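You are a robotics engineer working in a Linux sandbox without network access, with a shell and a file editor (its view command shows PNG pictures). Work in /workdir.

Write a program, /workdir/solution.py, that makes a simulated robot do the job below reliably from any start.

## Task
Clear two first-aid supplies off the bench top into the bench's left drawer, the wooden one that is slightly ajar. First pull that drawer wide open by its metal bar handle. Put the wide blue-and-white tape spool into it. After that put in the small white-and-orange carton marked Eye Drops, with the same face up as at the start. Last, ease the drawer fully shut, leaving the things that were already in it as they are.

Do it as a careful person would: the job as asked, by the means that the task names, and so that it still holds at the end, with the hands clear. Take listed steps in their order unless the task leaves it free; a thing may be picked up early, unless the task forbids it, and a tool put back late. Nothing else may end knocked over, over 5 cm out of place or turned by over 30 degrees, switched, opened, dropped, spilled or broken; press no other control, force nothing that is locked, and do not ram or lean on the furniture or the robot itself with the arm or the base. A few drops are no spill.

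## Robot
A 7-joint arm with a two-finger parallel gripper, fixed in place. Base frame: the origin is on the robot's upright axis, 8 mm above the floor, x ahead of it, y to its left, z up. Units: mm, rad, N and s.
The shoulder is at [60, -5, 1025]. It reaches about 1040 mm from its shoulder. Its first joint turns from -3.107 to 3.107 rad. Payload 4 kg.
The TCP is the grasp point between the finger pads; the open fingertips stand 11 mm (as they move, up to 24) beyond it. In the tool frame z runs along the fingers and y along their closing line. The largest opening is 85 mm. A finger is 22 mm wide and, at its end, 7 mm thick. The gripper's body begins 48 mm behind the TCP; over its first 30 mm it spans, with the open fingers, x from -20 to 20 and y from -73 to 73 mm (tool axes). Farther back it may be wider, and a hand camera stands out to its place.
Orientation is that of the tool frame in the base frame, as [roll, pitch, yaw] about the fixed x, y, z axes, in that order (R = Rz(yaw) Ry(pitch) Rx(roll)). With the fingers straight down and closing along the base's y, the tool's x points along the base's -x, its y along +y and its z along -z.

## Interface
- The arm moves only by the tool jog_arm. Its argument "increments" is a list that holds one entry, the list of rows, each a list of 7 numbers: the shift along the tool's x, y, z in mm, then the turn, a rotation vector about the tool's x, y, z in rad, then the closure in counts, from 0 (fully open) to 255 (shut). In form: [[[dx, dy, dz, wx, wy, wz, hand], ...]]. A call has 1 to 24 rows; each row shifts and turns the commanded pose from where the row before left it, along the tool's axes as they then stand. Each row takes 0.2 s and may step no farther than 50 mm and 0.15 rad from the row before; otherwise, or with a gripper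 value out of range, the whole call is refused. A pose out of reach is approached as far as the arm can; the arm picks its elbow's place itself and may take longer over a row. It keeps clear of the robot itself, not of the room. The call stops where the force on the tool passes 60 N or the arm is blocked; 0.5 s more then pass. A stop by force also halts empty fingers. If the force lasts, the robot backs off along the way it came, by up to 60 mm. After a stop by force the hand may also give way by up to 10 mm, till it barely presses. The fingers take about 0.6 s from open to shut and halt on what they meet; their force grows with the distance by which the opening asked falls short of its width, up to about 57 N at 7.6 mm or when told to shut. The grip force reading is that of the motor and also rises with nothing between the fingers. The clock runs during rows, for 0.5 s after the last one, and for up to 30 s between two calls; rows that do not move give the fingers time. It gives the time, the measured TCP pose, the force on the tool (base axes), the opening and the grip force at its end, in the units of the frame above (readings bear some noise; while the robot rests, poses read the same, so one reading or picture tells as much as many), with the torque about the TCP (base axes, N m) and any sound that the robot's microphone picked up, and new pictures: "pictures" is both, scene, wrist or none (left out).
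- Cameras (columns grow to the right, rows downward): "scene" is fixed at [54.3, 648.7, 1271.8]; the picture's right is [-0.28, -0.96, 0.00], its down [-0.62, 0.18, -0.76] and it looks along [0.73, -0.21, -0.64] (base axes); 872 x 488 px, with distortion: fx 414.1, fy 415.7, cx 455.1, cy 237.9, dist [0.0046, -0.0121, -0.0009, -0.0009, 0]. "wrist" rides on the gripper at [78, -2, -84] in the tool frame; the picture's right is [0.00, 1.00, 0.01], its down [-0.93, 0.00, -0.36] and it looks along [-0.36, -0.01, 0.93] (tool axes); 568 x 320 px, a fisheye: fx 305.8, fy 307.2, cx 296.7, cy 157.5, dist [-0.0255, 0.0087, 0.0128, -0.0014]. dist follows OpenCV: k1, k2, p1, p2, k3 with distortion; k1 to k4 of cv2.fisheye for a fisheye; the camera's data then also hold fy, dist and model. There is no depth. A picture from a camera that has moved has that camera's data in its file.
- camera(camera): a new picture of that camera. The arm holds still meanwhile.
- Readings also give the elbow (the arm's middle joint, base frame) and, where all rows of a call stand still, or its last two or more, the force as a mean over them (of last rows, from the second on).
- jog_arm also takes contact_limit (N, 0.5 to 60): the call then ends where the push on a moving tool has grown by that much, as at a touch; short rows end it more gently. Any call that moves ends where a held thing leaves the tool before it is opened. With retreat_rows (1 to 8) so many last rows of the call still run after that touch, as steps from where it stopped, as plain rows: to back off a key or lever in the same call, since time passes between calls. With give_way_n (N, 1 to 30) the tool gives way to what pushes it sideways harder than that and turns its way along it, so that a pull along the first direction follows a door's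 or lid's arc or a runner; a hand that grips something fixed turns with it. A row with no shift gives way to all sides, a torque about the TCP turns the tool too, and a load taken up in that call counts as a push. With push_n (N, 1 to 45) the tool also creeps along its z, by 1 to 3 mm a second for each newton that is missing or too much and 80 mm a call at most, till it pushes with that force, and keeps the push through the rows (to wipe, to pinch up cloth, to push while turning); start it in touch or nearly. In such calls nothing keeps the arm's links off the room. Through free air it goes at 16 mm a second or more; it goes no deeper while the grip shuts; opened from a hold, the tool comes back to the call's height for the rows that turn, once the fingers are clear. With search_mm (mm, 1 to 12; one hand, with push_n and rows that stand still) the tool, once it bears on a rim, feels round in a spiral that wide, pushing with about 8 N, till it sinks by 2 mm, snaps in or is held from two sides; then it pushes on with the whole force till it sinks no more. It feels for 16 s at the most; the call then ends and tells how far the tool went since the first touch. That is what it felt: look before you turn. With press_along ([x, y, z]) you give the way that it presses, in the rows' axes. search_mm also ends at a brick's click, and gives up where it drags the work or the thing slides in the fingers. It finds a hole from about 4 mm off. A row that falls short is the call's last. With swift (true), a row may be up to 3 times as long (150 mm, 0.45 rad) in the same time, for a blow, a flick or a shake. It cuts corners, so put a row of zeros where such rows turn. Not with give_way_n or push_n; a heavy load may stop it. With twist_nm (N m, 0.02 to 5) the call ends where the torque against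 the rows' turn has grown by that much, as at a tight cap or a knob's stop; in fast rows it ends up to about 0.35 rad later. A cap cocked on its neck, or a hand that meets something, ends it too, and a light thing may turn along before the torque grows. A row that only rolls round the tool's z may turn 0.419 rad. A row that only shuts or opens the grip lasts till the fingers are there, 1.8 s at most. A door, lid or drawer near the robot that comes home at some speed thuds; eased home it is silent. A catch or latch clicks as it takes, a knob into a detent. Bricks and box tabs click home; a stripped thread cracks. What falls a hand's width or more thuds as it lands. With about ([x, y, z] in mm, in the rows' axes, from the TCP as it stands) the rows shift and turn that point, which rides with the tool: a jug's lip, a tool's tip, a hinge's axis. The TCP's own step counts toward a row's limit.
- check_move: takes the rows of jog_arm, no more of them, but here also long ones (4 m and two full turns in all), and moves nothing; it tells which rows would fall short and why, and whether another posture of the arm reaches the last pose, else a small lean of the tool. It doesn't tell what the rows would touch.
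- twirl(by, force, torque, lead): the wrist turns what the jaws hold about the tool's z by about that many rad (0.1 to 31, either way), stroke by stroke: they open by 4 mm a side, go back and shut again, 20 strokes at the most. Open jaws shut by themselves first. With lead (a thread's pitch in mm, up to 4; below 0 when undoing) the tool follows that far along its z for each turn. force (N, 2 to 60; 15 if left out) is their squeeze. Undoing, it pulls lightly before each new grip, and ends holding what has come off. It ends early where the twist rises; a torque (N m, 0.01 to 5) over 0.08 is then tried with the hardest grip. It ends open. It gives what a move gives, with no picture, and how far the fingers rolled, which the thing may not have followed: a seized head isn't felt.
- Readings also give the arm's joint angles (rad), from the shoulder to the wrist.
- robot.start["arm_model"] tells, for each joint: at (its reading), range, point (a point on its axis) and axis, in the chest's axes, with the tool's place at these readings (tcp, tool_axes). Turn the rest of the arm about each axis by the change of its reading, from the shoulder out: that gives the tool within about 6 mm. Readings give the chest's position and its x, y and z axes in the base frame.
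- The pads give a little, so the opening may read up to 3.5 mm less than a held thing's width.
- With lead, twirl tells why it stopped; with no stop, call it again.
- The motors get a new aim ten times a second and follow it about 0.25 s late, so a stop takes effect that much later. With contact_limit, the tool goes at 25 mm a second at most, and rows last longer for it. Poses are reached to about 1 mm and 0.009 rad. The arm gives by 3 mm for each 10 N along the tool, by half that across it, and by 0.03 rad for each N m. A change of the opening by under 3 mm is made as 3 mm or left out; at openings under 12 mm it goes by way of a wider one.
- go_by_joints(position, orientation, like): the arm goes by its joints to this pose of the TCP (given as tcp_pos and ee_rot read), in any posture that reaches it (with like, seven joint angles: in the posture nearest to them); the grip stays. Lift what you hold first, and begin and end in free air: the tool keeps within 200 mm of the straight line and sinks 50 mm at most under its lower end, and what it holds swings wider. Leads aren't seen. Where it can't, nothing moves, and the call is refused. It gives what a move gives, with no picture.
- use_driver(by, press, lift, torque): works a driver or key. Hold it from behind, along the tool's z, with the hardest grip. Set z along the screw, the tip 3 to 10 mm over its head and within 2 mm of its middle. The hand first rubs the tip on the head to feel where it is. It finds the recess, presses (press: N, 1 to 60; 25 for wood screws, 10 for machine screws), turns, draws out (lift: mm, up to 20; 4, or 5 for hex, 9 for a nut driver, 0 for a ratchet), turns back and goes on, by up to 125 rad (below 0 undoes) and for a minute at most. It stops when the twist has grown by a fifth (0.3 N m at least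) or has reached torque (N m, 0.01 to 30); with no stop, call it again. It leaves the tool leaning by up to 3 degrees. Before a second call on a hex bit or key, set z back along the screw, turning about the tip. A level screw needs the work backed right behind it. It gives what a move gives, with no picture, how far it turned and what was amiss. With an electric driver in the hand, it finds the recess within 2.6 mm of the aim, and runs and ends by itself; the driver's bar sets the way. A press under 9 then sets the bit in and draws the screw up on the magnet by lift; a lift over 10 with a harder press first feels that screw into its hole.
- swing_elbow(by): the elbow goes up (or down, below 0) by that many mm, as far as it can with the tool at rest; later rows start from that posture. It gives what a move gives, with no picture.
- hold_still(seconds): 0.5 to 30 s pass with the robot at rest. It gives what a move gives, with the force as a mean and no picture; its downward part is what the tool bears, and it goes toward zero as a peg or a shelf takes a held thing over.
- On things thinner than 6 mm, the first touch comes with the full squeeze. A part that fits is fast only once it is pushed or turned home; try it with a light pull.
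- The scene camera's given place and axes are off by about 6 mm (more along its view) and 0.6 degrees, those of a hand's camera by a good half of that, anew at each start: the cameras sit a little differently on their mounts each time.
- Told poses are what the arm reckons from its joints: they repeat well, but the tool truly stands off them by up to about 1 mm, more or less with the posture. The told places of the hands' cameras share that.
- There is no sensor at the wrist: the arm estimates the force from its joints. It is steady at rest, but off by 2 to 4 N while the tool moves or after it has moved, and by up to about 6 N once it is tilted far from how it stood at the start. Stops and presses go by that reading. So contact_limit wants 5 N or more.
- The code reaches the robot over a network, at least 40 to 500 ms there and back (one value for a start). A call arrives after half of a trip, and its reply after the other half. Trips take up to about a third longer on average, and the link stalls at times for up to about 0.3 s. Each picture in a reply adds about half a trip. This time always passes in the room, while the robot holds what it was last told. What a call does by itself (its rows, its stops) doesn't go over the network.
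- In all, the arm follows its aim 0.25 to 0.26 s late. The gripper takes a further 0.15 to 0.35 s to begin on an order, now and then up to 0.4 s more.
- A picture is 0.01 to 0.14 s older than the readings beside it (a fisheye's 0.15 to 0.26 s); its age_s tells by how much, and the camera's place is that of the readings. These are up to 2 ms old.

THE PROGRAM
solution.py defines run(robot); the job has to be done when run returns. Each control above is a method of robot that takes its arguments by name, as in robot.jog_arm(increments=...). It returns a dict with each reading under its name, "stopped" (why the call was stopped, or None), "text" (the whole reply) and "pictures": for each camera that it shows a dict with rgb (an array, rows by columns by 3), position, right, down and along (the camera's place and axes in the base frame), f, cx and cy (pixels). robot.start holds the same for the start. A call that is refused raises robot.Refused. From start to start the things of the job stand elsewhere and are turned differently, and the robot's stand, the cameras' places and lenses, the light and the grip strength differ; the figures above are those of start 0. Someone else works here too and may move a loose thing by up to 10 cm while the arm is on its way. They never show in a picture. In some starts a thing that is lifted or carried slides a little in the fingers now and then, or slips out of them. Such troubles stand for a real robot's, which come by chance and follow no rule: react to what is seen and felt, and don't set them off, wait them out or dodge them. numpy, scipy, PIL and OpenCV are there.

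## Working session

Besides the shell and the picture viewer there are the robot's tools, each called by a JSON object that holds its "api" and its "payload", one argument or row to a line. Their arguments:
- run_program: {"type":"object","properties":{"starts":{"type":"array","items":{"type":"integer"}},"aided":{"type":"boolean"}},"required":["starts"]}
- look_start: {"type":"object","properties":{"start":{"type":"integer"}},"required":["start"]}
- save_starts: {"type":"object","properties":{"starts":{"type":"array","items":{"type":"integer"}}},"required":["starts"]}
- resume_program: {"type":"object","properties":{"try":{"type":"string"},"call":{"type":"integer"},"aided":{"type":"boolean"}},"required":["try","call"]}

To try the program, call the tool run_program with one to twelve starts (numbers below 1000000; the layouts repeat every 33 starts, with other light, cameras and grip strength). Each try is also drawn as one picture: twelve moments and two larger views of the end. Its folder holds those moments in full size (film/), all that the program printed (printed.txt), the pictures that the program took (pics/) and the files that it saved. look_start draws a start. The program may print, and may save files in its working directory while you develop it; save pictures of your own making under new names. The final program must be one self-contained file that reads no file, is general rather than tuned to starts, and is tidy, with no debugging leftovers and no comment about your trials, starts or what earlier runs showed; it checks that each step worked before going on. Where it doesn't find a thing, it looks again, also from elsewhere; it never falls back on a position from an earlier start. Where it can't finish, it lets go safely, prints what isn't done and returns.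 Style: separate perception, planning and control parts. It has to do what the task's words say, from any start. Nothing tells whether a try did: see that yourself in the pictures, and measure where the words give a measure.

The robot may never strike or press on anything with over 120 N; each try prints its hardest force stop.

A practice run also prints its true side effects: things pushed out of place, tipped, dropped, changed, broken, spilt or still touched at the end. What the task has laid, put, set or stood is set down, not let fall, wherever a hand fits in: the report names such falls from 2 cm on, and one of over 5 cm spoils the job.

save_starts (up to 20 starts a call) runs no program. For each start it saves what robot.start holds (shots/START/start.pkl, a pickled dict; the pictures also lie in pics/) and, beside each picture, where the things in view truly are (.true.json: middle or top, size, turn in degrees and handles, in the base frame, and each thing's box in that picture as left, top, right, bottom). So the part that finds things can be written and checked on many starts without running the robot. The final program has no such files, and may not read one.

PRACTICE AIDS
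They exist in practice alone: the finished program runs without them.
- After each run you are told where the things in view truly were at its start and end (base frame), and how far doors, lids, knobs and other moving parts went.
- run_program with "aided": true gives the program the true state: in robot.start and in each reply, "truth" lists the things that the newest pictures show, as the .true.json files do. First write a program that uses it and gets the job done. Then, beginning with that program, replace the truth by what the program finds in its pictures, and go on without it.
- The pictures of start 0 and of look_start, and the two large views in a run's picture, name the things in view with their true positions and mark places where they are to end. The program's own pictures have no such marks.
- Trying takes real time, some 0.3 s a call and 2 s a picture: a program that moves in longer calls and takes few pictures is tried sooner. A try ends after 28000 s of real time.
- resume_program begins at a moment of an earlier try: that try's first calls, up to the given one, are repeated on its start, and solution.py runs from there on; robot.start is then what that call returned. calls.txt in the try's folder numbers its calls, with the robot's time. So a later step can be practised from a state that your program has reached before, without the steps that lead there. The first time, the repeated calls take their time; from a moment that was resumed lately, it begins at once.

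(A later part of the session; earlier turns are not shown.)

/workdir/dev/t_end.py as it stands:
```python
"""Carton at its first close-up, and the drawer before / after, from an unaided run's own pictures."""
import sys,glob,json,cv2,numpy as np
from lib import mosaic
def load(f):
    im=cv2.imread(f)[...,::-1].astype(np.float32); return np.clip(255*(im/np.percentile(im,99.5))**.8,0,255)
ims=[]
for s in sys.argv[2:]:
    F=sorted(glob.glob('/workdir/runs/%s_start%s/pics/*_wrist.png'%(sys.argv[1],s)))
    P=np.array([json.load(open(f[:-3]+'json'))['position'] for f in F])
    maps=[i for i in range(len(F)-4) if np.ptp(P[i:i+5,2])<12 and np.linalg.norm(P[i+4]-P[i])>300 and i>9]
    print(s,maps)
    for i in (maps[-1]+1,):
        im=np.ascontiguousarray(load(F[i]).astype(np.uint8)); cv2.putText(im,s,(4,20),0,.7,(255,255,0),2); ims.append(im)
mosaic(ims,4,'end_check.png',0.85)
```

View /workdir/pics/end_check.png

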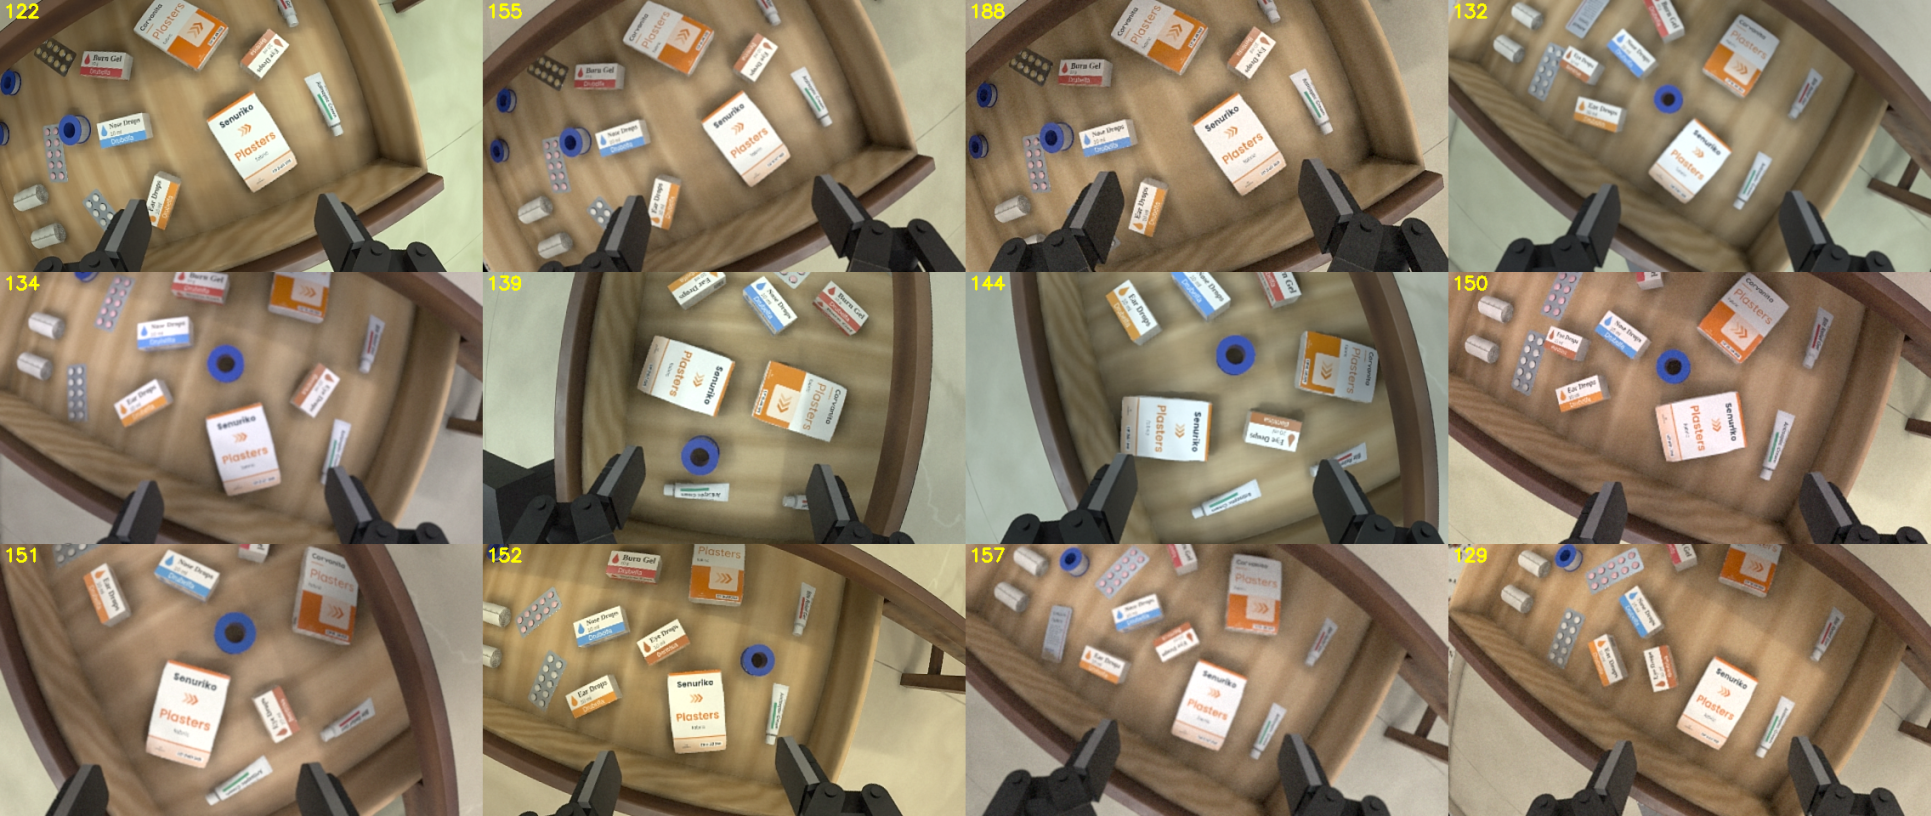

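{"api": "run_program", "payload": {
  "starts": [133,135,136,137,138,140,141,142,143,145,146,147]
}}

```text
start 133: the program ran to its end; ended at 497 s after 293 calls; force stops 0; side effects: none; picture: runs/065_start133/film.png
truly, at the start (base frame, mm): left bench drawer middle [884.0, 3.0, 524.0], slid to 37.3 (shut 0.0, open 308.0); tape spool middle [859.0, -252.0, 650.0], turned 55.0 degrees; eye drop carton middle [733.0, -101.0, 651.0], turned -24.0 degrees
truly, at the end (base frame, mm): left bench drawer middle [912.0, -21.0, 524.0], slid to -0.0 (shut 0.0, open 308.0)
truly, parts that move: left bench drawer slides from 0 (shut) to 308 (open) mm: 37.3 at the start, -0 to 307.8 on the way, -0 at the end; right bench drawer slides from 0 (shut) to 308 (open) mm: 0 at the start, 0 to 0 on the way, 0 at the end
The spool and the carton are in the drawer, and it is shut.

start 135: the program ran to its end; ended at 459 s after 296 calls; force stops 0; side effects: none; picture: runs/065_start135/film.png
truly, at the start (base frame, mm): left bench drawer middle [345.0, 760.0, 544.0], slid to 38.0 (shut 0.0, open 313.0); tape spool middle [323.0, 806.0, 674.0], turned 143.0 degrees; eye drop carton middle [483.0, 727.0, 675.0], turned -18.0 degrees
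truly, at the end (base frame, mm): left bench drawer middle [347.0, 797.0, 544.0], slid to -0.0 (shut 0.0, open 313.0)
truly, parts that move: left bench drawer slides from 0 (shut) to 313 (open) mm: 38 at the start, -0 to 313.4 on the way, -0 at the end
The spool and the carton are in the drawer, and it is shut.

start 136: the program ran to its end; ended at 433 s after 241 calls; force stops 0; side effects: none; picture: runs/065_start136/film.png
truly, at the start (base frame, mm): left bench drawer middle [786.0, 336.0, 572.0], slid to 37.7 (shut 0.0, open 311.0); tape spool middle [693.0, 100.0, 711.0], turned -154.0 degrees; eye drop carton middle [779.0, 88.0, 712.0], turned -157.0 degrees
truly, at the end (base frame, mm): left bench drawer middle [824.0, 338.0, 572.0], slid to 0.0 (shut 0.0, open 311.0)
truly, parts that move: left bench drawer slides from 0 (shut) to 311 (open) mm: 37.7 at the start, 0 to 310.7 on the way, 0 at the end; right bench drawer slides from 0 (shut) to 311 (open) mm: 0 at the start, 0 to 0 on the way, 0 at the end
The spool and the carton are in the drawer, and it is shut.

start 137: the program ran to its end; ended at 447 s after 293 calls; force stops 0; side effects: none; picture: runs/065_start137/film.png
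truly, at the start (base frame, mm): left bench drawer middle [850.0, -89.0, 530.0], slid to 37.8 (shut 0.0, open 312.0); tape spool middle [932.0, 39.0, 659.0], turned -71.0 degrees; eye drop carton middle [893.0, -172.0, 662.0], turned 108.0 degrees; tablet strip middle [802.0, 322.0, 651.0], turned 51.0 degrees
truly, at the end (base frame, mm): left bench drawer middle [875.0, -61.0, 530.0], slid to -0.0 (shut 0.0, open 312.0)
truly, parts that move: left bench drawer slides from 0 (shut) to 312 (open) mm: 37.8 at the start, -0 to 312.2 on the way, -0 at the end
The spool and the carton are in the drawer, and it is shut.

start 138: the program ran to its end; ended at 382 s after 270 calls; force stops 0; side effects: none; picture: runs/065_start138/film.png
truly, at the start (base frame, mm): left bench drawer middle [684.0, 461.0, 609.0], slid to 38.7 (shut 0.0, open 319.0); tape spool middle [566.0, 215.0, 757.0], turned -126.0 degrees; eye drop carton middle [712.0, 380.0, 759.0], turned -115.0 degrees
truly, at the end (base frame, mm): left bench drawer middle [723.0, 462.0, 609.0], slid to 0.0 (shut 0.0, open 319.0)
truly, parts that move: left bench drawer slides from 0 (shut) to 319 (open) mm: 38.7 at the start, -0 to 319.2 on the way, 0 at the end; right bench drawer slides from 0 (shut) to 319 (open) mm: 0 at the start, 0 to 0 on the way, 0 at the end
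Trying again: the carton is no longer where it was seen.
The spool and the carton are in the drawer, and it is shut.

start 140: the program ran to its end; ended at 406 s after 257 calls; force stops 0; side effects: none; picture: runs/065_start140/film.png
truly, at the start (base frame, mm): left bench drawer middle [886.0, 62.0, 619.0], slid to 42.9 (shut 0.0, open 354.0); tape spool middle [816.0, -261.0, 768.0], turned 151.0 degrees; eye drop carton middle [738.0, -24.0, 770.0], turned -92.0 degrees; right bench drawer middle [434.0, -491.0, 619.0], slid to 0.0 (shut 0.0, open 354.0)
truly, at the end (base frame, mm): left bench drawer middle [918.0, 33.0, 619.0], slid to 0.0 (shut 0.0, open 354.0)
truly, parts that move: left bench drawer slides from 0 (shut) to 354 (open) mm: 42.9 at the start, -0 to 354 on the way, 0 at the end; right bench drawer slides from 0 (shut) to 354 (open) mm: 0 at the start, 0 to 0 on the way, 0 at the end
The spool and the carton are in the drawer, and it is shut.

start 141: the program ran to its end; ended at 379 s after 237 calls; force stops 0; side effects: none; picture: runs/065_start141/film.png
truly, at the start (base frame, mm): left bench drawer middle [877.0, -207.0, 656.0], slid to 41.6 (shut 0.0, open 343.0); tape spool middle [875.0, -147.0, 815.0], turned -150.0 degrees; eye drop carton middle [752.0, -435.0, 816.0], turned 131.0 degrees
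truly, at the end (base frame, mm): left bench drawer middle [907.0, -237.0, 656.0], slid to 0.0 (shut 0.0, open 343.0)
truly, parts that move: left bench drawer slides from 0 (shut) to 343 (open) mm: 41.6 at the start, -0 to 343 on the way, 0 at the end; right bench drawer slides from 0 (shut) to 343 (open) mm: 0 at the start, 0 to 0 on the way, 0 at the end
The spool and the carton are in the drawer, and it is shut.

start 142: the program ran to its end; ended at 453 s after 255 calls; force stops 0; side effects: none; picture: runs/065_start142/film.png
truly, at the start (base frame, mm): left bench drawer middle [713.0, 399.0, 531.0], slid to 37.6 (shut 0.0, open 310.0); tape spool middle [660.0, 149.0, 661.0], turned 144.0 degrees; eye drop carton middle [712.0, 283.0, 661.0], turned -123.0 degrees
truly, at the end (base frame, mm): left bench drawer middle [750.0, 395.0, 531.0], slid to 0.0 (shut 0.0, open 310.0)
truly, parts that move: left bench drawer slides from 0 (shut) to 310 (open) mm: 37.6 at the start, -0 to 310 on the way, 0 at the end; right bench drawer slides from 0 (shut) to 310 (open) mm: 0 at the start, 0 to 0 on the way, 0 at the end
The spool and the carton are in the drawer, and it is shut.

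start 143: the program ran to its end; ended at 422 s after 260 calls; force stops 0; side effects: none; picture: runs/065_start143/film.png
truly, at the start (base frame, mm): left bench drawer middle [828.0, 169.0, 598.0], slid to 38.7 (shut 0.0, open 319.0); tape spool middle [900.0, 9.0, 743.0], turned 101.0 degrees; eye drop carton middle [633.0, 1.0, 745.0], turned 86.0 degrees
truly, at the end (base frame, mm): left bench drawer middle [857.0, 142.0, 598.0], slid to -0.0 (shut 0.0, open 319.0)
truly, parts that move: left bench drawer slides from 0 (shut) to 319 (open) mm: 38.7 at the start, -0 to 319.2 on the way, -0 at the end; right bench drawer slides from 0 (shut) to 319 (open) mm: 0 at the start, 0 to 0 on the way, 0 at the end
The spool and the carton are in the drawer, and it is shut.

start 145: the program ran to its end; ended at 404 s after 241 calls; force stops 0; side effects: none; picture: runs/065_start145/film.png
truly, at the start (base frame, mm): left bench drawer middle [837.0, -61.0, 577.0], slid to 41.6 (shut 0.0, open 343.0); tape spool middle [793.0, 39.0, 718.0], turned -22.0 degrees; eye drop carton middle [830.0, -95.0, 720.0], turned 152.0 degrees
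truly, at the end (base frame, mm): left bench drawer middle [869.0, -88.0, 577.0], slid to -0.0 (shut 0.0, open 343.0)
truly, parts that move: left bench drawer slides from 0 (shut) to 343 (open) mm: 41.6 at the start, -0 to 342.9 on the way, -0 at the end
The spool and the carton are in the drawer, and it is shut.

start 146: the program ran to its end; ended at 488 s after 303 calls; force stops 0; side effects: none; picture: runs/065_start146/film.png
truly, at the start (base frame, mm): left bench drawer middle [750.0, 426.0, 630.0], slid to 41.5 (shut 0.0, open 342.0); tape spool middle [885.0, 448.0, 781.0], turned 130.0 degrees; eye drop carton middle [736.0, 197.0, 783.0], turned -21.0 degrees
truly, at the end (base frame, mm): left bench drawer middle [792.0, 426.0, 630.0], slid to 0.0 (shut 0.0, open 342.0)
truly, parts that move: left bench drawer slides from 0 (shut) to 342 (open) mm: 41.5 at the start, -0 to 342.4 on the way, 0 at the end; right bench drawer slides from 0 (shut) to 342 (open) mm: 0 at the start, 0 to 0 on the way, 0 at the end
The spool and the carton are in the drawer, and it is shut.

start 147: the program ran to its end; ended at 391 s after 246 calls; force stops 0; side effects: none; picture: runs/065_start147/film.png
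truly, at the start (base frame, mm): left bench drawer middle [809.0, -229.0, 602.0], slid to 43.1 (shut 0.0, open 356.0); tape spool middle [691.0, -175.0, 747.0], turned 138.0 degrees; eye drop carton middle [607.0, -404.0, 749.0], turned 155.0 degrees
truly, at the end (base frame, mm): left bench drawer middle [838.0, -260.0, 602.0], slid to 0.0 (shut 0.0, open 356.0)
truly, parts that move: left bench drawer slides from 0 (shut) to 356 (open) mm: 43.1 at the start, -0 to 355.9 on the way, 0 at the end; right bench drawer slides from 0 (shut) to 356 (open) mm: 0 at the start, 0 to 0 on the way, 0 at the end
The spool and the carton are in the drawer, and it is shut.
```

```bash
cd /workdir/dev; sed 's/for i in (maps\[-1\]+1,):/for i in (maps[-1]+2,maps[-1]+3):/; s/mosaic(ims,4,.end_check.png/mosaic(ims,2,'"'"'end_check2.png/' t_end.py > t_end2.py; python3 t_end2.py 064 139
```

```text
139 [16, 28, 40]
```

View /workdir/pics/end_check2.png

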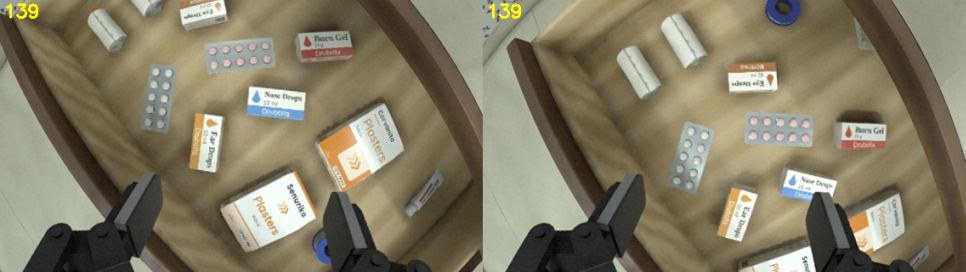

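{"api": "run_program", "payload": {
  "starts": [148,149,153,154,156,158,126,127,128,130,131]
}}

```text
start 148: the program ran to its end; ended at 373 s after 238 calls; force stops 0; side effects: none; picture: runs/066_start148/film.png
truly, at the start (base frame, mm): left bench drawer middle [893.0, -101.0, 643.0], slid to 41.2 (shut 0.0, open 340.0); tape spool middle [685.0, -211.0, 798.0], turned 23.0 degrees; eye drop carton middle [769.0, -338.0, 800.0], turned 55.0 degrees
truly, at the end (base frame, mm): left bench drawer middle [925.0, -127.0, 643.0], slid to 0.0 (shut 0.0, open 340.0)
truly, parts that move: left bench drawer slides from 0 (shut) to 340 (open) mm: 41.2 at the start, -0 to 340.2 on the way, 0 at the end; right bench drawer slides from 0 (shut) to 340 (open) mm: 0 at the start, 0 to 0 on the way, 0 at the end
The spool and the carton are in the drawer, and it is shut.

start 149: the program ran to its end; ended at 385 s after 243 calls; force stops 0; side effects: none; picture: runs/066_start149/film.png
truly, at the start (base frame, mm): left bench drawer middle [844.0, 57.0, 596.0], slid to 37.7 (shut 0.0, open 311.0); tape spool middle [831.0, -208.0, 740.0], turned -111.0 degrees; eye drop carton middle [736.0, -138.0, 742.0], turned -136.0 degrees
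truly, at the end (base frame, mm): left bench drawer middle [872.0, 31.0, 596.0], slid to 0.0 (shut 0.0, open 311.0)
truly, parts that move: left bench drawer slides from 0 (shut) to 311 (open) mm: 37.7 at the start, -0 to 311.1 on the way, 0 at the end; right bench drawer slides from 0 (shut) to 311 (open) mm: 0 at the start, 0 to 0 on the way, 0 at the end
The spool and the carton are in the drawer, and it is shut.

start 153: the program ran to its end; ended at 378 s after 241 calls; force stops 0; side effects: none; picture: runs/066_start153/film.png
truly, at the start (base frame, mm): left bench drawer middle [533.0, -632.0, 687.0], slid to 42.5 (shut 0.0, open 351.0); tape spool middle [628.0, -549.0, 851.0], turned 178.0 degrees; eye drop carton middle [231.0, -674.0, 852.0], turned -146.0 degrees
truly, at the end (base frame, mm): left bench drawer middle [538.0, -674.0, 687.0], slid to 0.0 (shut 0.0, open 351.0)
truly, parts that move: left bench drawer slides from 0 (shut) to 351 (open) mm: 42.5 at the start, -0 to 350.6 on the way, 0 at the end; right bench drawer slides from 0 (shut) to 351 (open) mm: 0 at the start, 0 to 0 on the way, 0 at the end
The spool and the carton are in the drawer, and it is shut.

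start 154: the program ran to its end; ended at 421 s after 292 calls; force stops 0; side effects: none; picture: runs/066_start154/film.png
truly, at the start (base frame, mm): left bench drawer middle [852.0, 117.0, 584.0], slid to 41.4 (shut 0.0, open 342.0); tape spool middle [1025.0, 44.0, 725.0], turned -129.0 degrees; eye drop carton middle [619.0, -43.0, 725.0], turned -124.0 degrees
truly, at the end (base frame, mm): left bench drawer middle [882.0, 88.0, 584.0], slid to -0.0 (shut 0.0, open 342.0)
truly, parts that move: left bench drawer slides from 0 (shut) to 342 (open) mm: 41.4 at the start, -0 to 341.7 on the way, -0 at the end; right bench drawer slides from 0 (shut) to 342 (open) mm: 0 at the start, 0 to 0 on the way, 0 at the end
The spool and the carton are in the drawer, and it is shut.

start 156: the program ran to its end; ended at 372 s after 238 calls; force stops 0; side effects: none; picture: runs/066_start156/film.png
truly, at the start (base frame, mm): left bench drawer middle [799.0, 352.0, 557.0], slid to 38.9 (shut 0.0, open 321.0); tape spool middle [721.0, 101.0, 690.0], turned -150.0 degrees; eye drop carton middle [848.0, 148.0, 693.0], turned 31.0 degrees
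truly, at the end (base frame, mm): left bench drawer middle [837.0, 348.0, 557.0], slid to -0.0 (shut 0.0, open 321.0)
truly, parts that move: left bench drawer slides from 0 (shut) to 321 (open) mm: 38.9 at the start, -0 to 321 on the way, -0 at the end; right bench drawer slides from 0 (shut) to 321 (open) mm: 0 at the start, 0 to 0 on the way, 0 at the end
The spool and the carton are in the drawer, and it is shut.

start 158: the program ran to its end; ended at 388 s after 240 calls; force stops 0; side effects: none; picture: runs/066_start158/film.png
truly, at the start (base frame, mm): left bench drawer middle [296.0, -783.0, 575.0], slid to 36.9 (shut 0.0, open 305.0); tape spool middle [83.0, -876.0, 712.0], turned -178.0 degrees; eye drop carton middle [38.0, -716.0, 713.0], turned 48.0 degrees
truly, at the end (base frame, mm): left bench drawer middle [292.0, -819.0, 575.0], slid to 0.0 (shut 0.0, open 305.0)
truly, parts that move: left bench drawer slides from 0 (shut) to 305 (open) mm: 36.9 at the start, -0 to 304.5 on the way, 0 at the end; right bench drawer slides from 0 (shut) to 305 (open) mm: 0 at the start, 0 to 0 on the way, 0 at the end
The spool and the carton are in the drawer, and it is shut.

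start 126: the program ran to its end; ended at 352 s after 236 calls; force stops 0; side effects: none; picture: runs/066_start126/film.png
truly, at the start (base frame, mm): left bench drawer middle [917.0, -151.0, 599.0], slid to 37.3 (shut 0.0, open 307.0); tape spool middle [828.0, -219.0, 743.0], turned -109.0 degrees; eye drop carton middle [770.0, -302.0, 745.0], turned 58.0 degrees; sponge middle [502.0, -713.0, 743.0]; right bench drawer middle [461.0, -572.0, 599.0], slid to 0.0 (shut 0.0, open 307.0)
truly, at the end (base frame, mm): left bench drawer middle [940.0, -180.0, 599.0], slid to -0.0 (shut 0.0, open 307.0)
truly, parts that move: left bench drawer slides from 0 (shut) to 307 (open) mm: 37.3 at the start, -0 to 307.4 on the way, -0 at the end; right bench drawer slides from 0 (shut) to 307 (open) mm: 0 at the start, 0 to 0 on the way, 0 at the end
The spool and the carton are in the drawer, and it is shut.

start 127: the program ran to its end; ended at 348 s after 237 calls; force stops 0; side effects: none; picture: runs/066_start127/film.png
truly, at the start (base frame, mm): left bench drawer middle [880.0, -10.0, 632.0], slid to 41.5 (shut 0.0, open 343.0); tape spool middle [776.0, -110.0, 786.0], turned 29.0 degrees; eye drop carton middle [826.0, -168.0, 788.0], turned -108.0 degrees
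truly, at the end (base frame, mm): left bench drawer middle [912.0, -36.0, 632.0], slid to -0.0 (shut 0.0, open 343.0)
truly, parts that move: left bench drawer slides from 0 (shut) to 343 (open) mm: 41.5 at the start, -0 to 342.7 on the way, -0 at the end
The spool and the carton are in the drawer, and it is shut.

start 128: the program ran to its end; ended at 380 s after 240 calls; force stops 0; side effects: none; picture: runs/066_start128/film.png
truly, at the start (base frame, mm): left bench drawer middle [364.0, -763.0, 669.0], slid to 42.4 (shut 0.0, open 350.0); tape spool middle [346.0, -656.0, 828.0], turned 43.0 degrees; eye drop carton middle [214.0, -750.0, 830.0], turned -149.0 degrees
truly, at the end (base frame, mm): left bench drawer middle [362.0, -806.0, 669.0], slid to -0.0 (shut 0.0, open 350.0)
truly, parts that move: left bench drawer slides from 0 (shut) to 350 (open) mm: 42.4 at the start, -0 to 350.1 on the way, -0 at the end
The spool and the carton are in the drawer, and it is shut.

start 130: the program ran to its end; ended at 442 s after 234 calls; force stops 0; side effects: none; picture: runs/066_start130/film.png
truly, at the start (base frame, mm): left bench drawer middle [906.0, 2.0, 583.0], slid to 42.4 (shut 0.0, open 350.0); tape spool middle [845.0, -226.0, 723.0], turned 138.0 degrees; eye drop carton middle [834.0, -48.0, 725.0], turned -117.0 degrees
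truly, at the end (base frame, mm): left bench drawer middle [937.0, -26.0, 583.0], slid to 0.0 (shut 0.0, open 350.0)
truly, parts that move: left bench drawer slides from 0 (shut) to 350 (open) mm: 42.4 at the start, -0 to 349.7 on the way, 0 at the end; right bench drawer slides from 0 (shut) to 350 (open) mm: 0 at the start, 0 to 0 on the way, 0 at the end
The spool and the carton are in the drawer, and it is shut.

start 131: the program ran to its end; ended at 425 s after 269 calls; force stops 0; side effects: none; picture: runs/066_start131/film.png
truly, at the start (base frame, mm): left bench drawer middle [857.0, -158.0, 534.0], slid to 38.7 (shut 0.0, open 319.0); tape spool middle [789.0, -334.0, 663.0], turned 49.0 degrees; eye drop carton middle [761.0, -214.0, 664.0], turned 74.0 degrees
truly, at the end (base frame, mm): left bench drawer middle [885.0, -184.0, 534.0], slid to 0.0 (shut 0.0, open 319.0)
truly, parts that move: left bench drawer slides from 0 (shut) to 319 (open) mm: 38.7 at the start, 0 to 319 on the way, 0 at the end; right bench drawer slides from 0 (shut) to 319 (open) mm: 0 at the start, 0 to 0 on the way, 0 at the end
Trying again: the carton is no longer where it was seen.
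The spool and the carton are in the drawer, and it is shut.
```

```bash
cd /workdir/dev; python3 t_end.py 065 133 135 136 137 138 140 141 142 143 145 146 147 | paste -sd' '
```

```text
133 [12, 30, 31, 42, 43] 135 [12, 31, 43] 136 [12, 23, 24, 35, 36] 137 [12, 24, 43] 138 [12, 23, 24, 43] 140 [16, 28, 39, 40] 141 [12, 24, 36] 142 [13, 24, 25, 36, 37] 143 [17, 29, 40, 41] 145 [12, 24, 36] 146 [12, 30, 31, 42, 43] 147 [12, 23, 24, 35, 36]
```

View /workdir/pics/end_check.png

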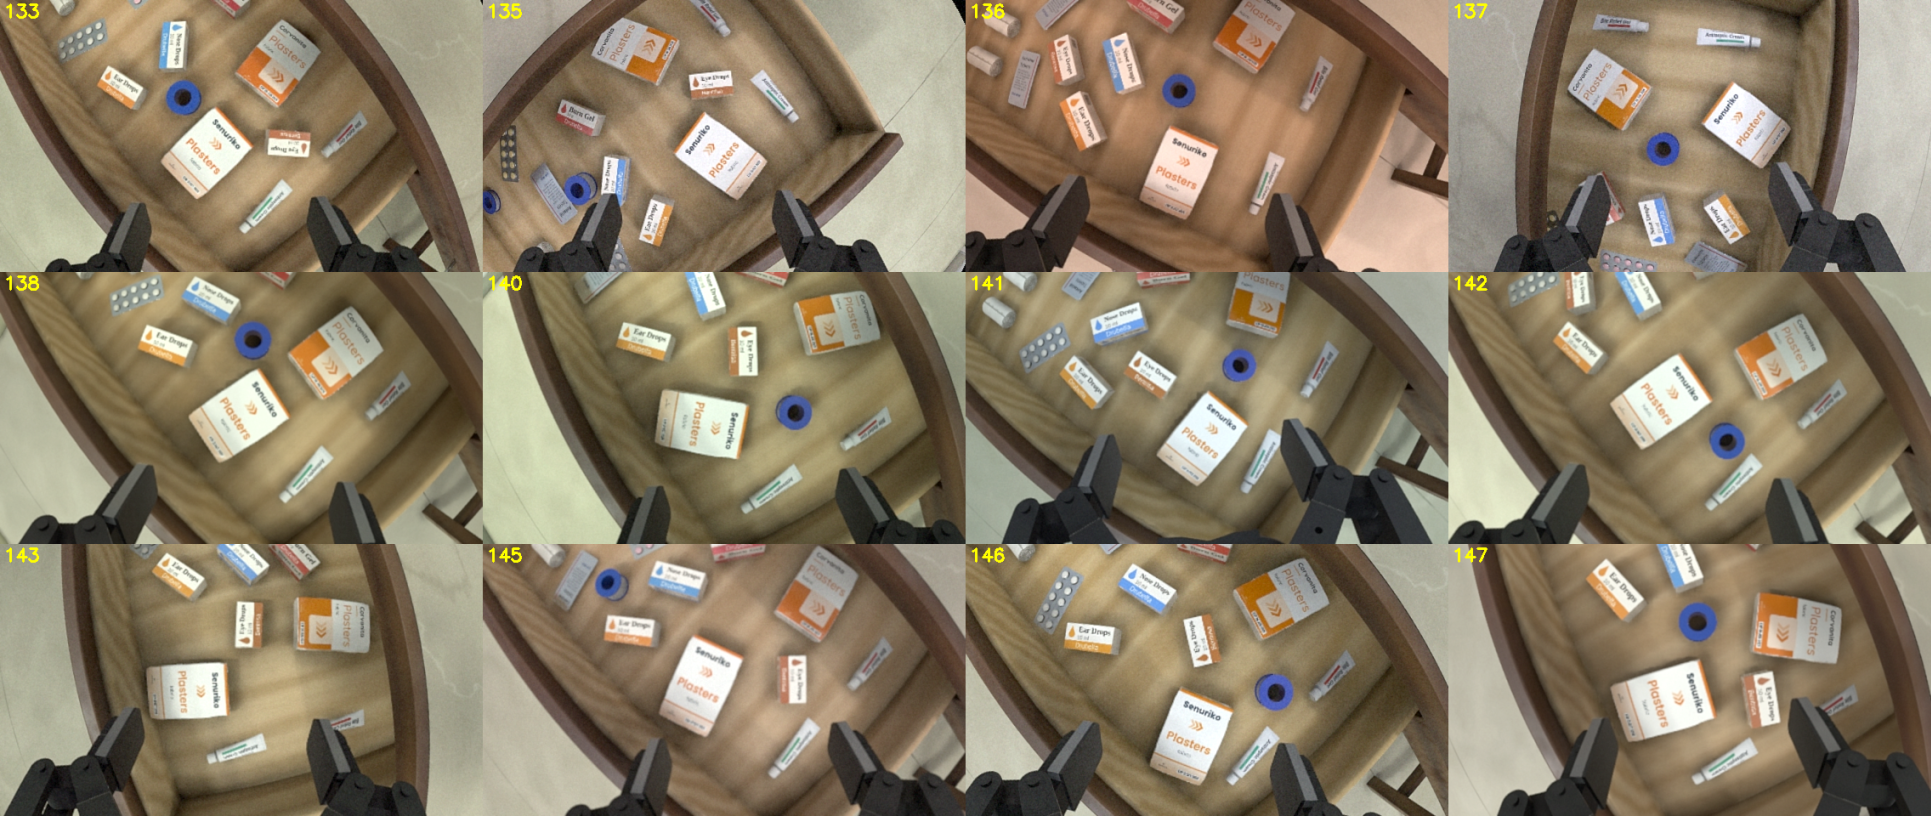

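```bash
cd /workdir; md5sum solution.py dev/good_064.txt; wc -l solution.py; cd dev; python3 t_end2.py 065 137 138 143; python3 t_end.py 066 148 149 153 154 156 158 126 127 128 130 131; ls -la /workdir/pics/end_check*.png
```

```text
c172e32a7b8505ddd76ff62dc1c21a07  solution.py
c172e32a7b8505ddd76ff62dc1c21a07  dev/good_064.txt
1665 solution.py
137 [12, 24, 43]
138 [12, 23, 24, 43]
143 [17, 29, 40, 41]
148 [12, 23, 24, 36]
149 [12, 24, 35, 36]
153 [12, 24, 35, 36]
154 [12, 30, 31, 42, 43]
156 [12, 23, 24, 36]
158 [12, 24, 35, 36]
126 [12, 24, 36]
127 [12, 23, 24, 36]
128 [12, 23, 24, 36]
130 [12, 24, 36]
131 [12, 24, 42, 43]
-rw-r--r-- 1 agent agent 2292697 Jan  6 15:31 /workdir/pics/end_check.png
-rw-r--r-- 1 agent agent 1281138 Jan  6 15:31 /workdir/pics/end_check2.png
```

View /workdir/pics/end_check2.png

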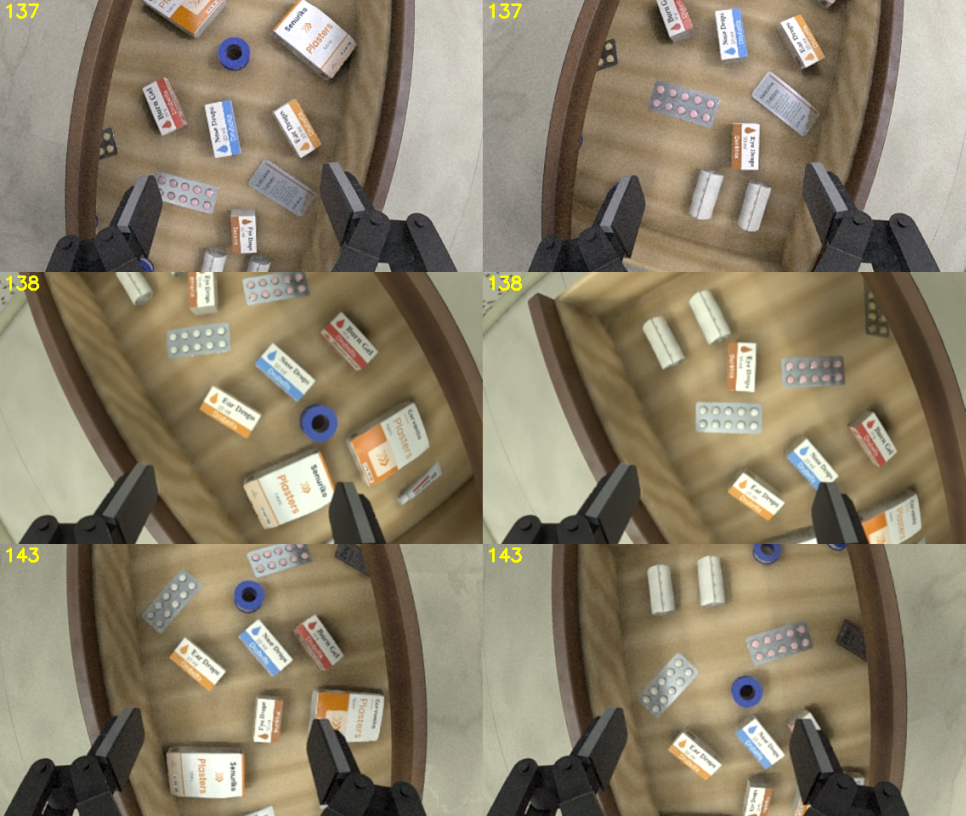

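View /workdir/pics/end_check.png

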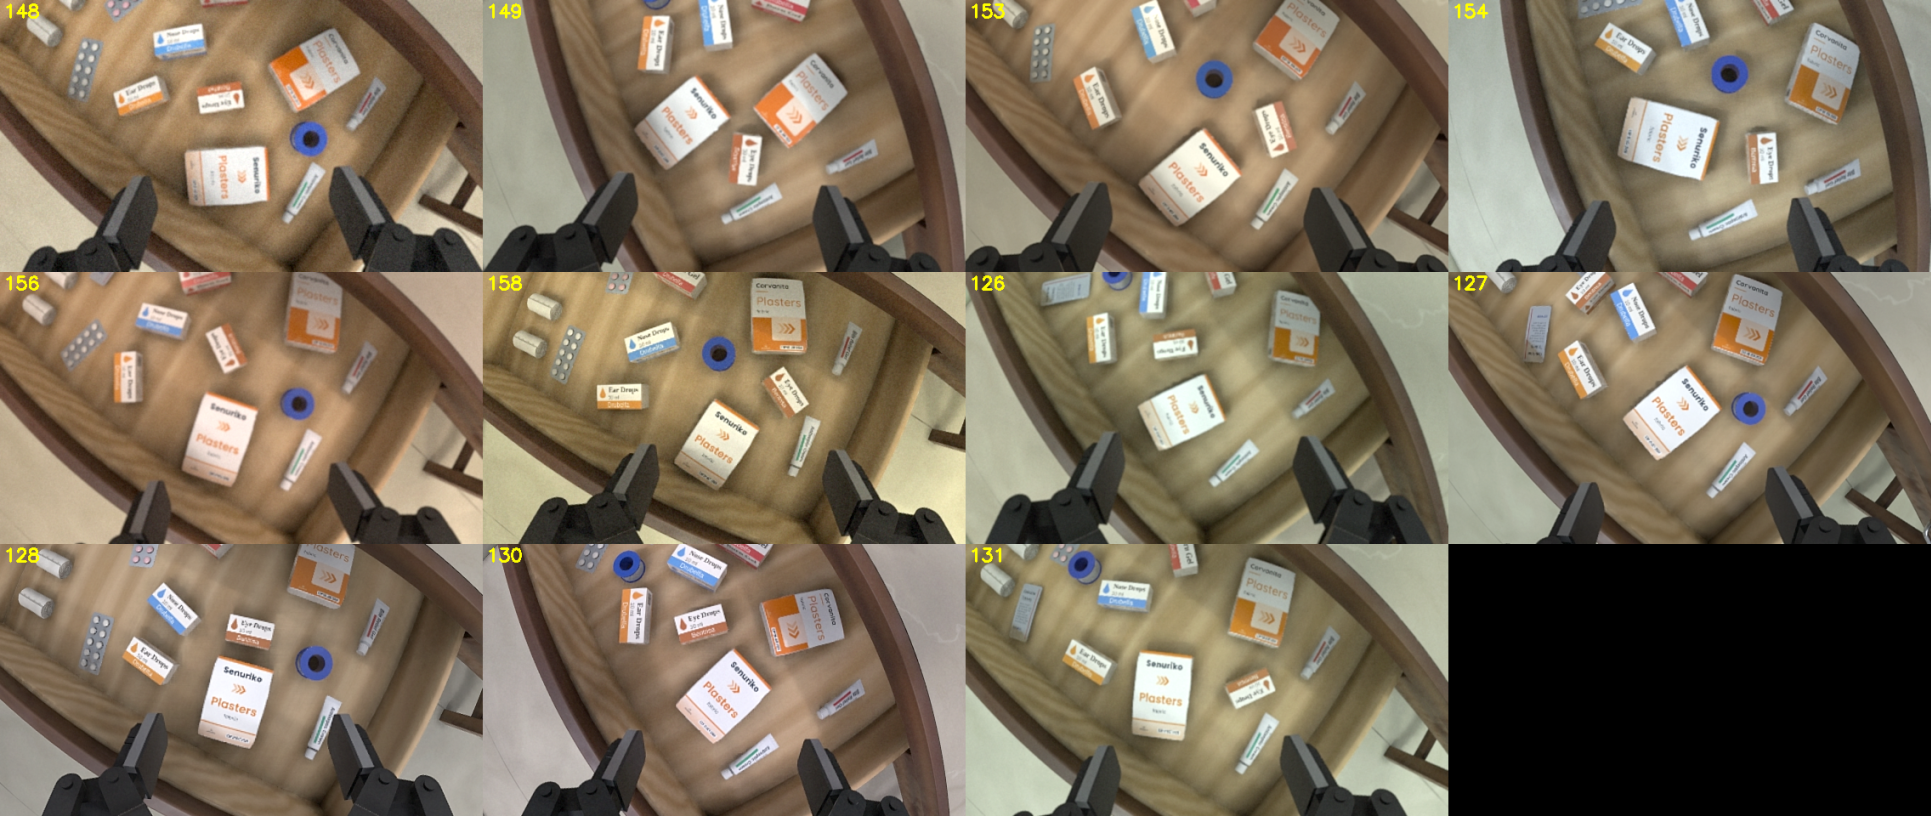

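```bash
cd /workdir/dev; python3 t_end2.py 066 149 126 127; cat t_end2.py | head -20; cd /workdir; ls; ls -d */*06[456]* 2>/dev/null | head -50
```

```text
149 [12, 24, 35, 36]
126 [12, 24, 36]
127 [12, 23, 24, 36]
"""Carton at its first close-up, and the drawer before / after, from an unaided run's own pictures."""
import sys,glob,json,cv2,numpy as np
from lib import mosaic
def load(f):
    im=cv2.imread(f)[...,::-1].astype(np.float32); return np.clip(255*(im/np.percentile(im,99.5))**.8,0,255)
ims=[]
for s in sys.argv[2:]:
    F=sorted(glob.glob('/workdir/runs/%s_start%s/pics/*_wrist.png'%(sys.argv[1],s)))
    P=np.array([json.load(open(f[:-3]+'json'))['position'] for f in F])
    maps=[i for i in range(len(F)-4) if np.ptp(P[i:i+5,2])<12 and np.linalg.norm(P[i+4]-P[i])>300 and i>9]
    print(s,maps)
    for i in (maps[-1]+2,maps[-1]+3):
        im=np.ascontiguousarray(load(F[i]).astype(np.uint8)); cv2.putText(im,s,(4,20),0,.7,(255,255,0),2); ims.append(im)
mosaic(ims,2,'end_check2.png',0.85)
__pycache__
dev
pics
runs
shots
solution.py
start0
dev/good_064.txt
runs/064_start122
runs/064_start129
runs/064_start132
runs/064_start134
runs/064_start139
runs/064_start144
runs/064_start150
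runs/064_start151
runs/064_start152
runs/064_start155
runs/064_start157
runs/064_start188
runs/065_start133
runs/065_start135
runs/065_start136
runs/065_start137
runs/065_start138
runs/065_start140
runs/065_start141
runs/065_start142
runs/065_start143
runs/065_start145
runs/065_start146
runs/065_start147
runs/066_start126
runs/066_start127
runs/066_start128
runs/066_start130
runs/066_start131
runs/066_start148
runs/066_start149
runs/066_start153
runs/066_start154
runs/066_start156
runs/066_start158
```

View /workdir/pics/end_check2.png

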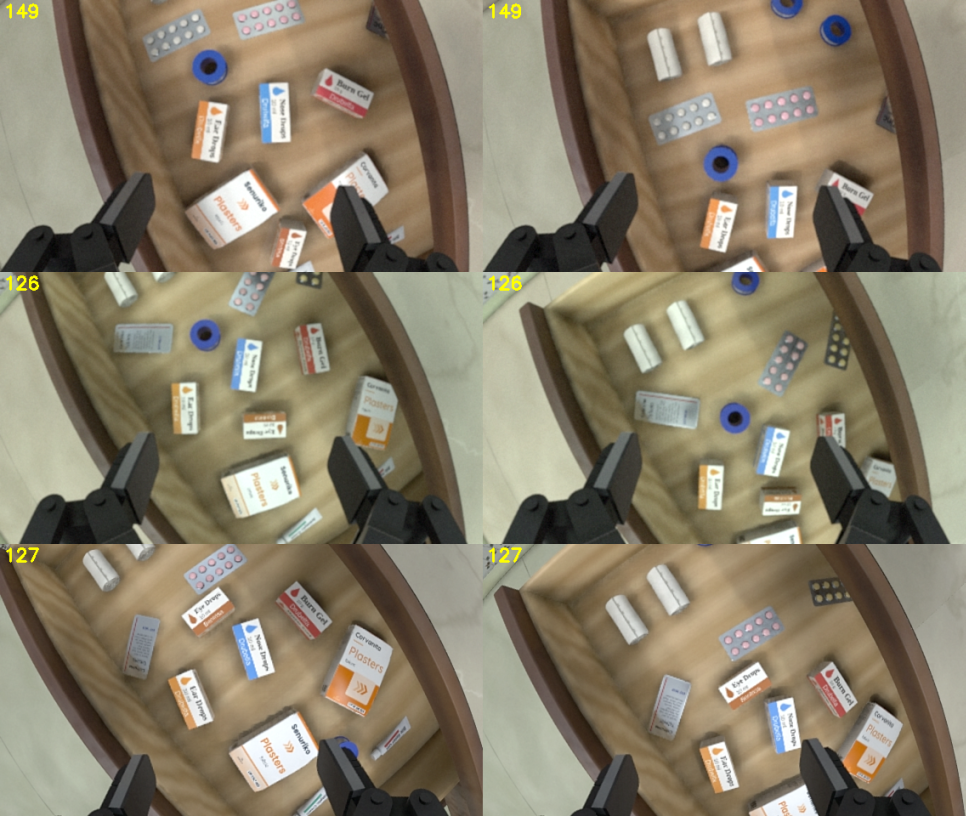

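```bash
cd /workdir; ls runs/066_start148; echo; grep -il "thud" runs/06[456]_*/*.txt runs/06[456]_*/*.json 2>/dev/null; echo ---; for d in runs/06[456]_*; do echo "$d: $(tr '\n' '|' < $d/printed.txt | cut -c1-260)"; done; echo; tail -12 runs/066_start148/calls.txt | cut -c1-220; md5sum solution.py; grep -n "truth\|open(\|imwrite\|pickle" solution.py
```

```text
calls.txt
film
film.png
pics
printed.txt
solution.py

---
runs/064_start122: The spool and the carton are in the drawer, and it is shut.|
runs/064_start129: The spool and the carton are in the drawer, and it is shut.|
runs/064_start132: Trying again: the carton is no longer where it was seen.|The spool and the carton are in the drawer, and it is shut.|
runs/064_start134: The spool and the carton are in the drawer, and it is shut.|
runs/064_start139: The spool and the carton are in the drawer, and it is shut.|
runs/064_start144: The spool and the carton are in the drawer, and it is shut.|
runs/064_start150: The spool and the carton are in the drawer, and it is shut.|
runs/064_start151: The spool and the carton are in the drawer, and it is shut.|
runs/064_start152: The spool and the carton are in the drawer, and it is shut.|
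runs/064_start155: Trying again: the item slipped out of the fingers.|Trying again: the carton is no longer where it was seen.|The spool and the carton are in the drawer, and it is shut.|
runs/064_start157: The spool and the carton are in the drawer, and it is shut.|
runs/064_start188: The spool and the carton are in the drawer, and it is shut.|
runs/065_start133: The spool and the carton are in the drawer, and it is shut.|
runs/065_start135: The spool and the carton are in the drawer, and it is shut.|
runs/065_start136: The spool and the carton are in the drawer, and it is shut.|
runs/065_start137: The spool and the carton are in the drawer, and it is shut.|
runs/065_start138: Trying again: the carton is no longer where it was seen.|The spool and the carton are in the drawer, and it is shut.|
runs/065_start140: The spool and the carton are in the drawer, and it is shut.|
runs/065_start141: The spool and the carton are in the drawer, and it is shut.|
runs/065_start142: The spool and the carton are in the drawer, and it is shut.|
runs/065_start143: The spool and the carton are in the drawer, and it is shut.|
runs/065_start145: The spool and the carton are in the drawer, and it is shut.|
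runs/065_start146: The spool and the carton are in the drawer, and it is shut.|
runs/065_start147: The spool and the carton are in the drawer, and it is shut.|
runs/066_start126: The spool and the carton are in the drawer, and it is shut.|
runs/066_start127: The spool and the carton are in the drawer, and it is shut.|
runs/066_start128: The spool and the carton are in the drawer, and it is shut.|
runs/066_start130: The spool and the carton are in the drawer, and it is shut.|
runs/066_start131: Trying again: the carton is no longer where it was seen.|The spool and the carton are in the drawer, and it is shut.|
runs/066_start148: The spool and the carton are in the drawer, and it is shut.|
runs/066_start149: The spool and the carton are in the drawer, and it is shut.|
runs/066_start153: The spool and the carton are in the drawer, and it is shut.|
runs/066_start154: The spool and the carton are in the drawer, and it is shut.|
runs/066_start156: The spool and the carton are in the drawer, and it is shut.|
runs/066_start158: The spool and the carton are in the drawer, and it is shut.|

227 340.4 s jog_arm
228 345.9 s jog_arm
229 348.8 s jog_arm
230 354.1 s jog_arm
231 359.4 s jog_arm
232 364.6 s jog_arm
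233 366.1 s jog_arm
234 369.6 s jog_arm
235 371.1 s jog_arm
236 372.0 s jog_arm
237 372.9 s jog_arm
238 373.1 s camera
c172e32a7b8505ddd76ff62dc1c21a07  solution.py
```

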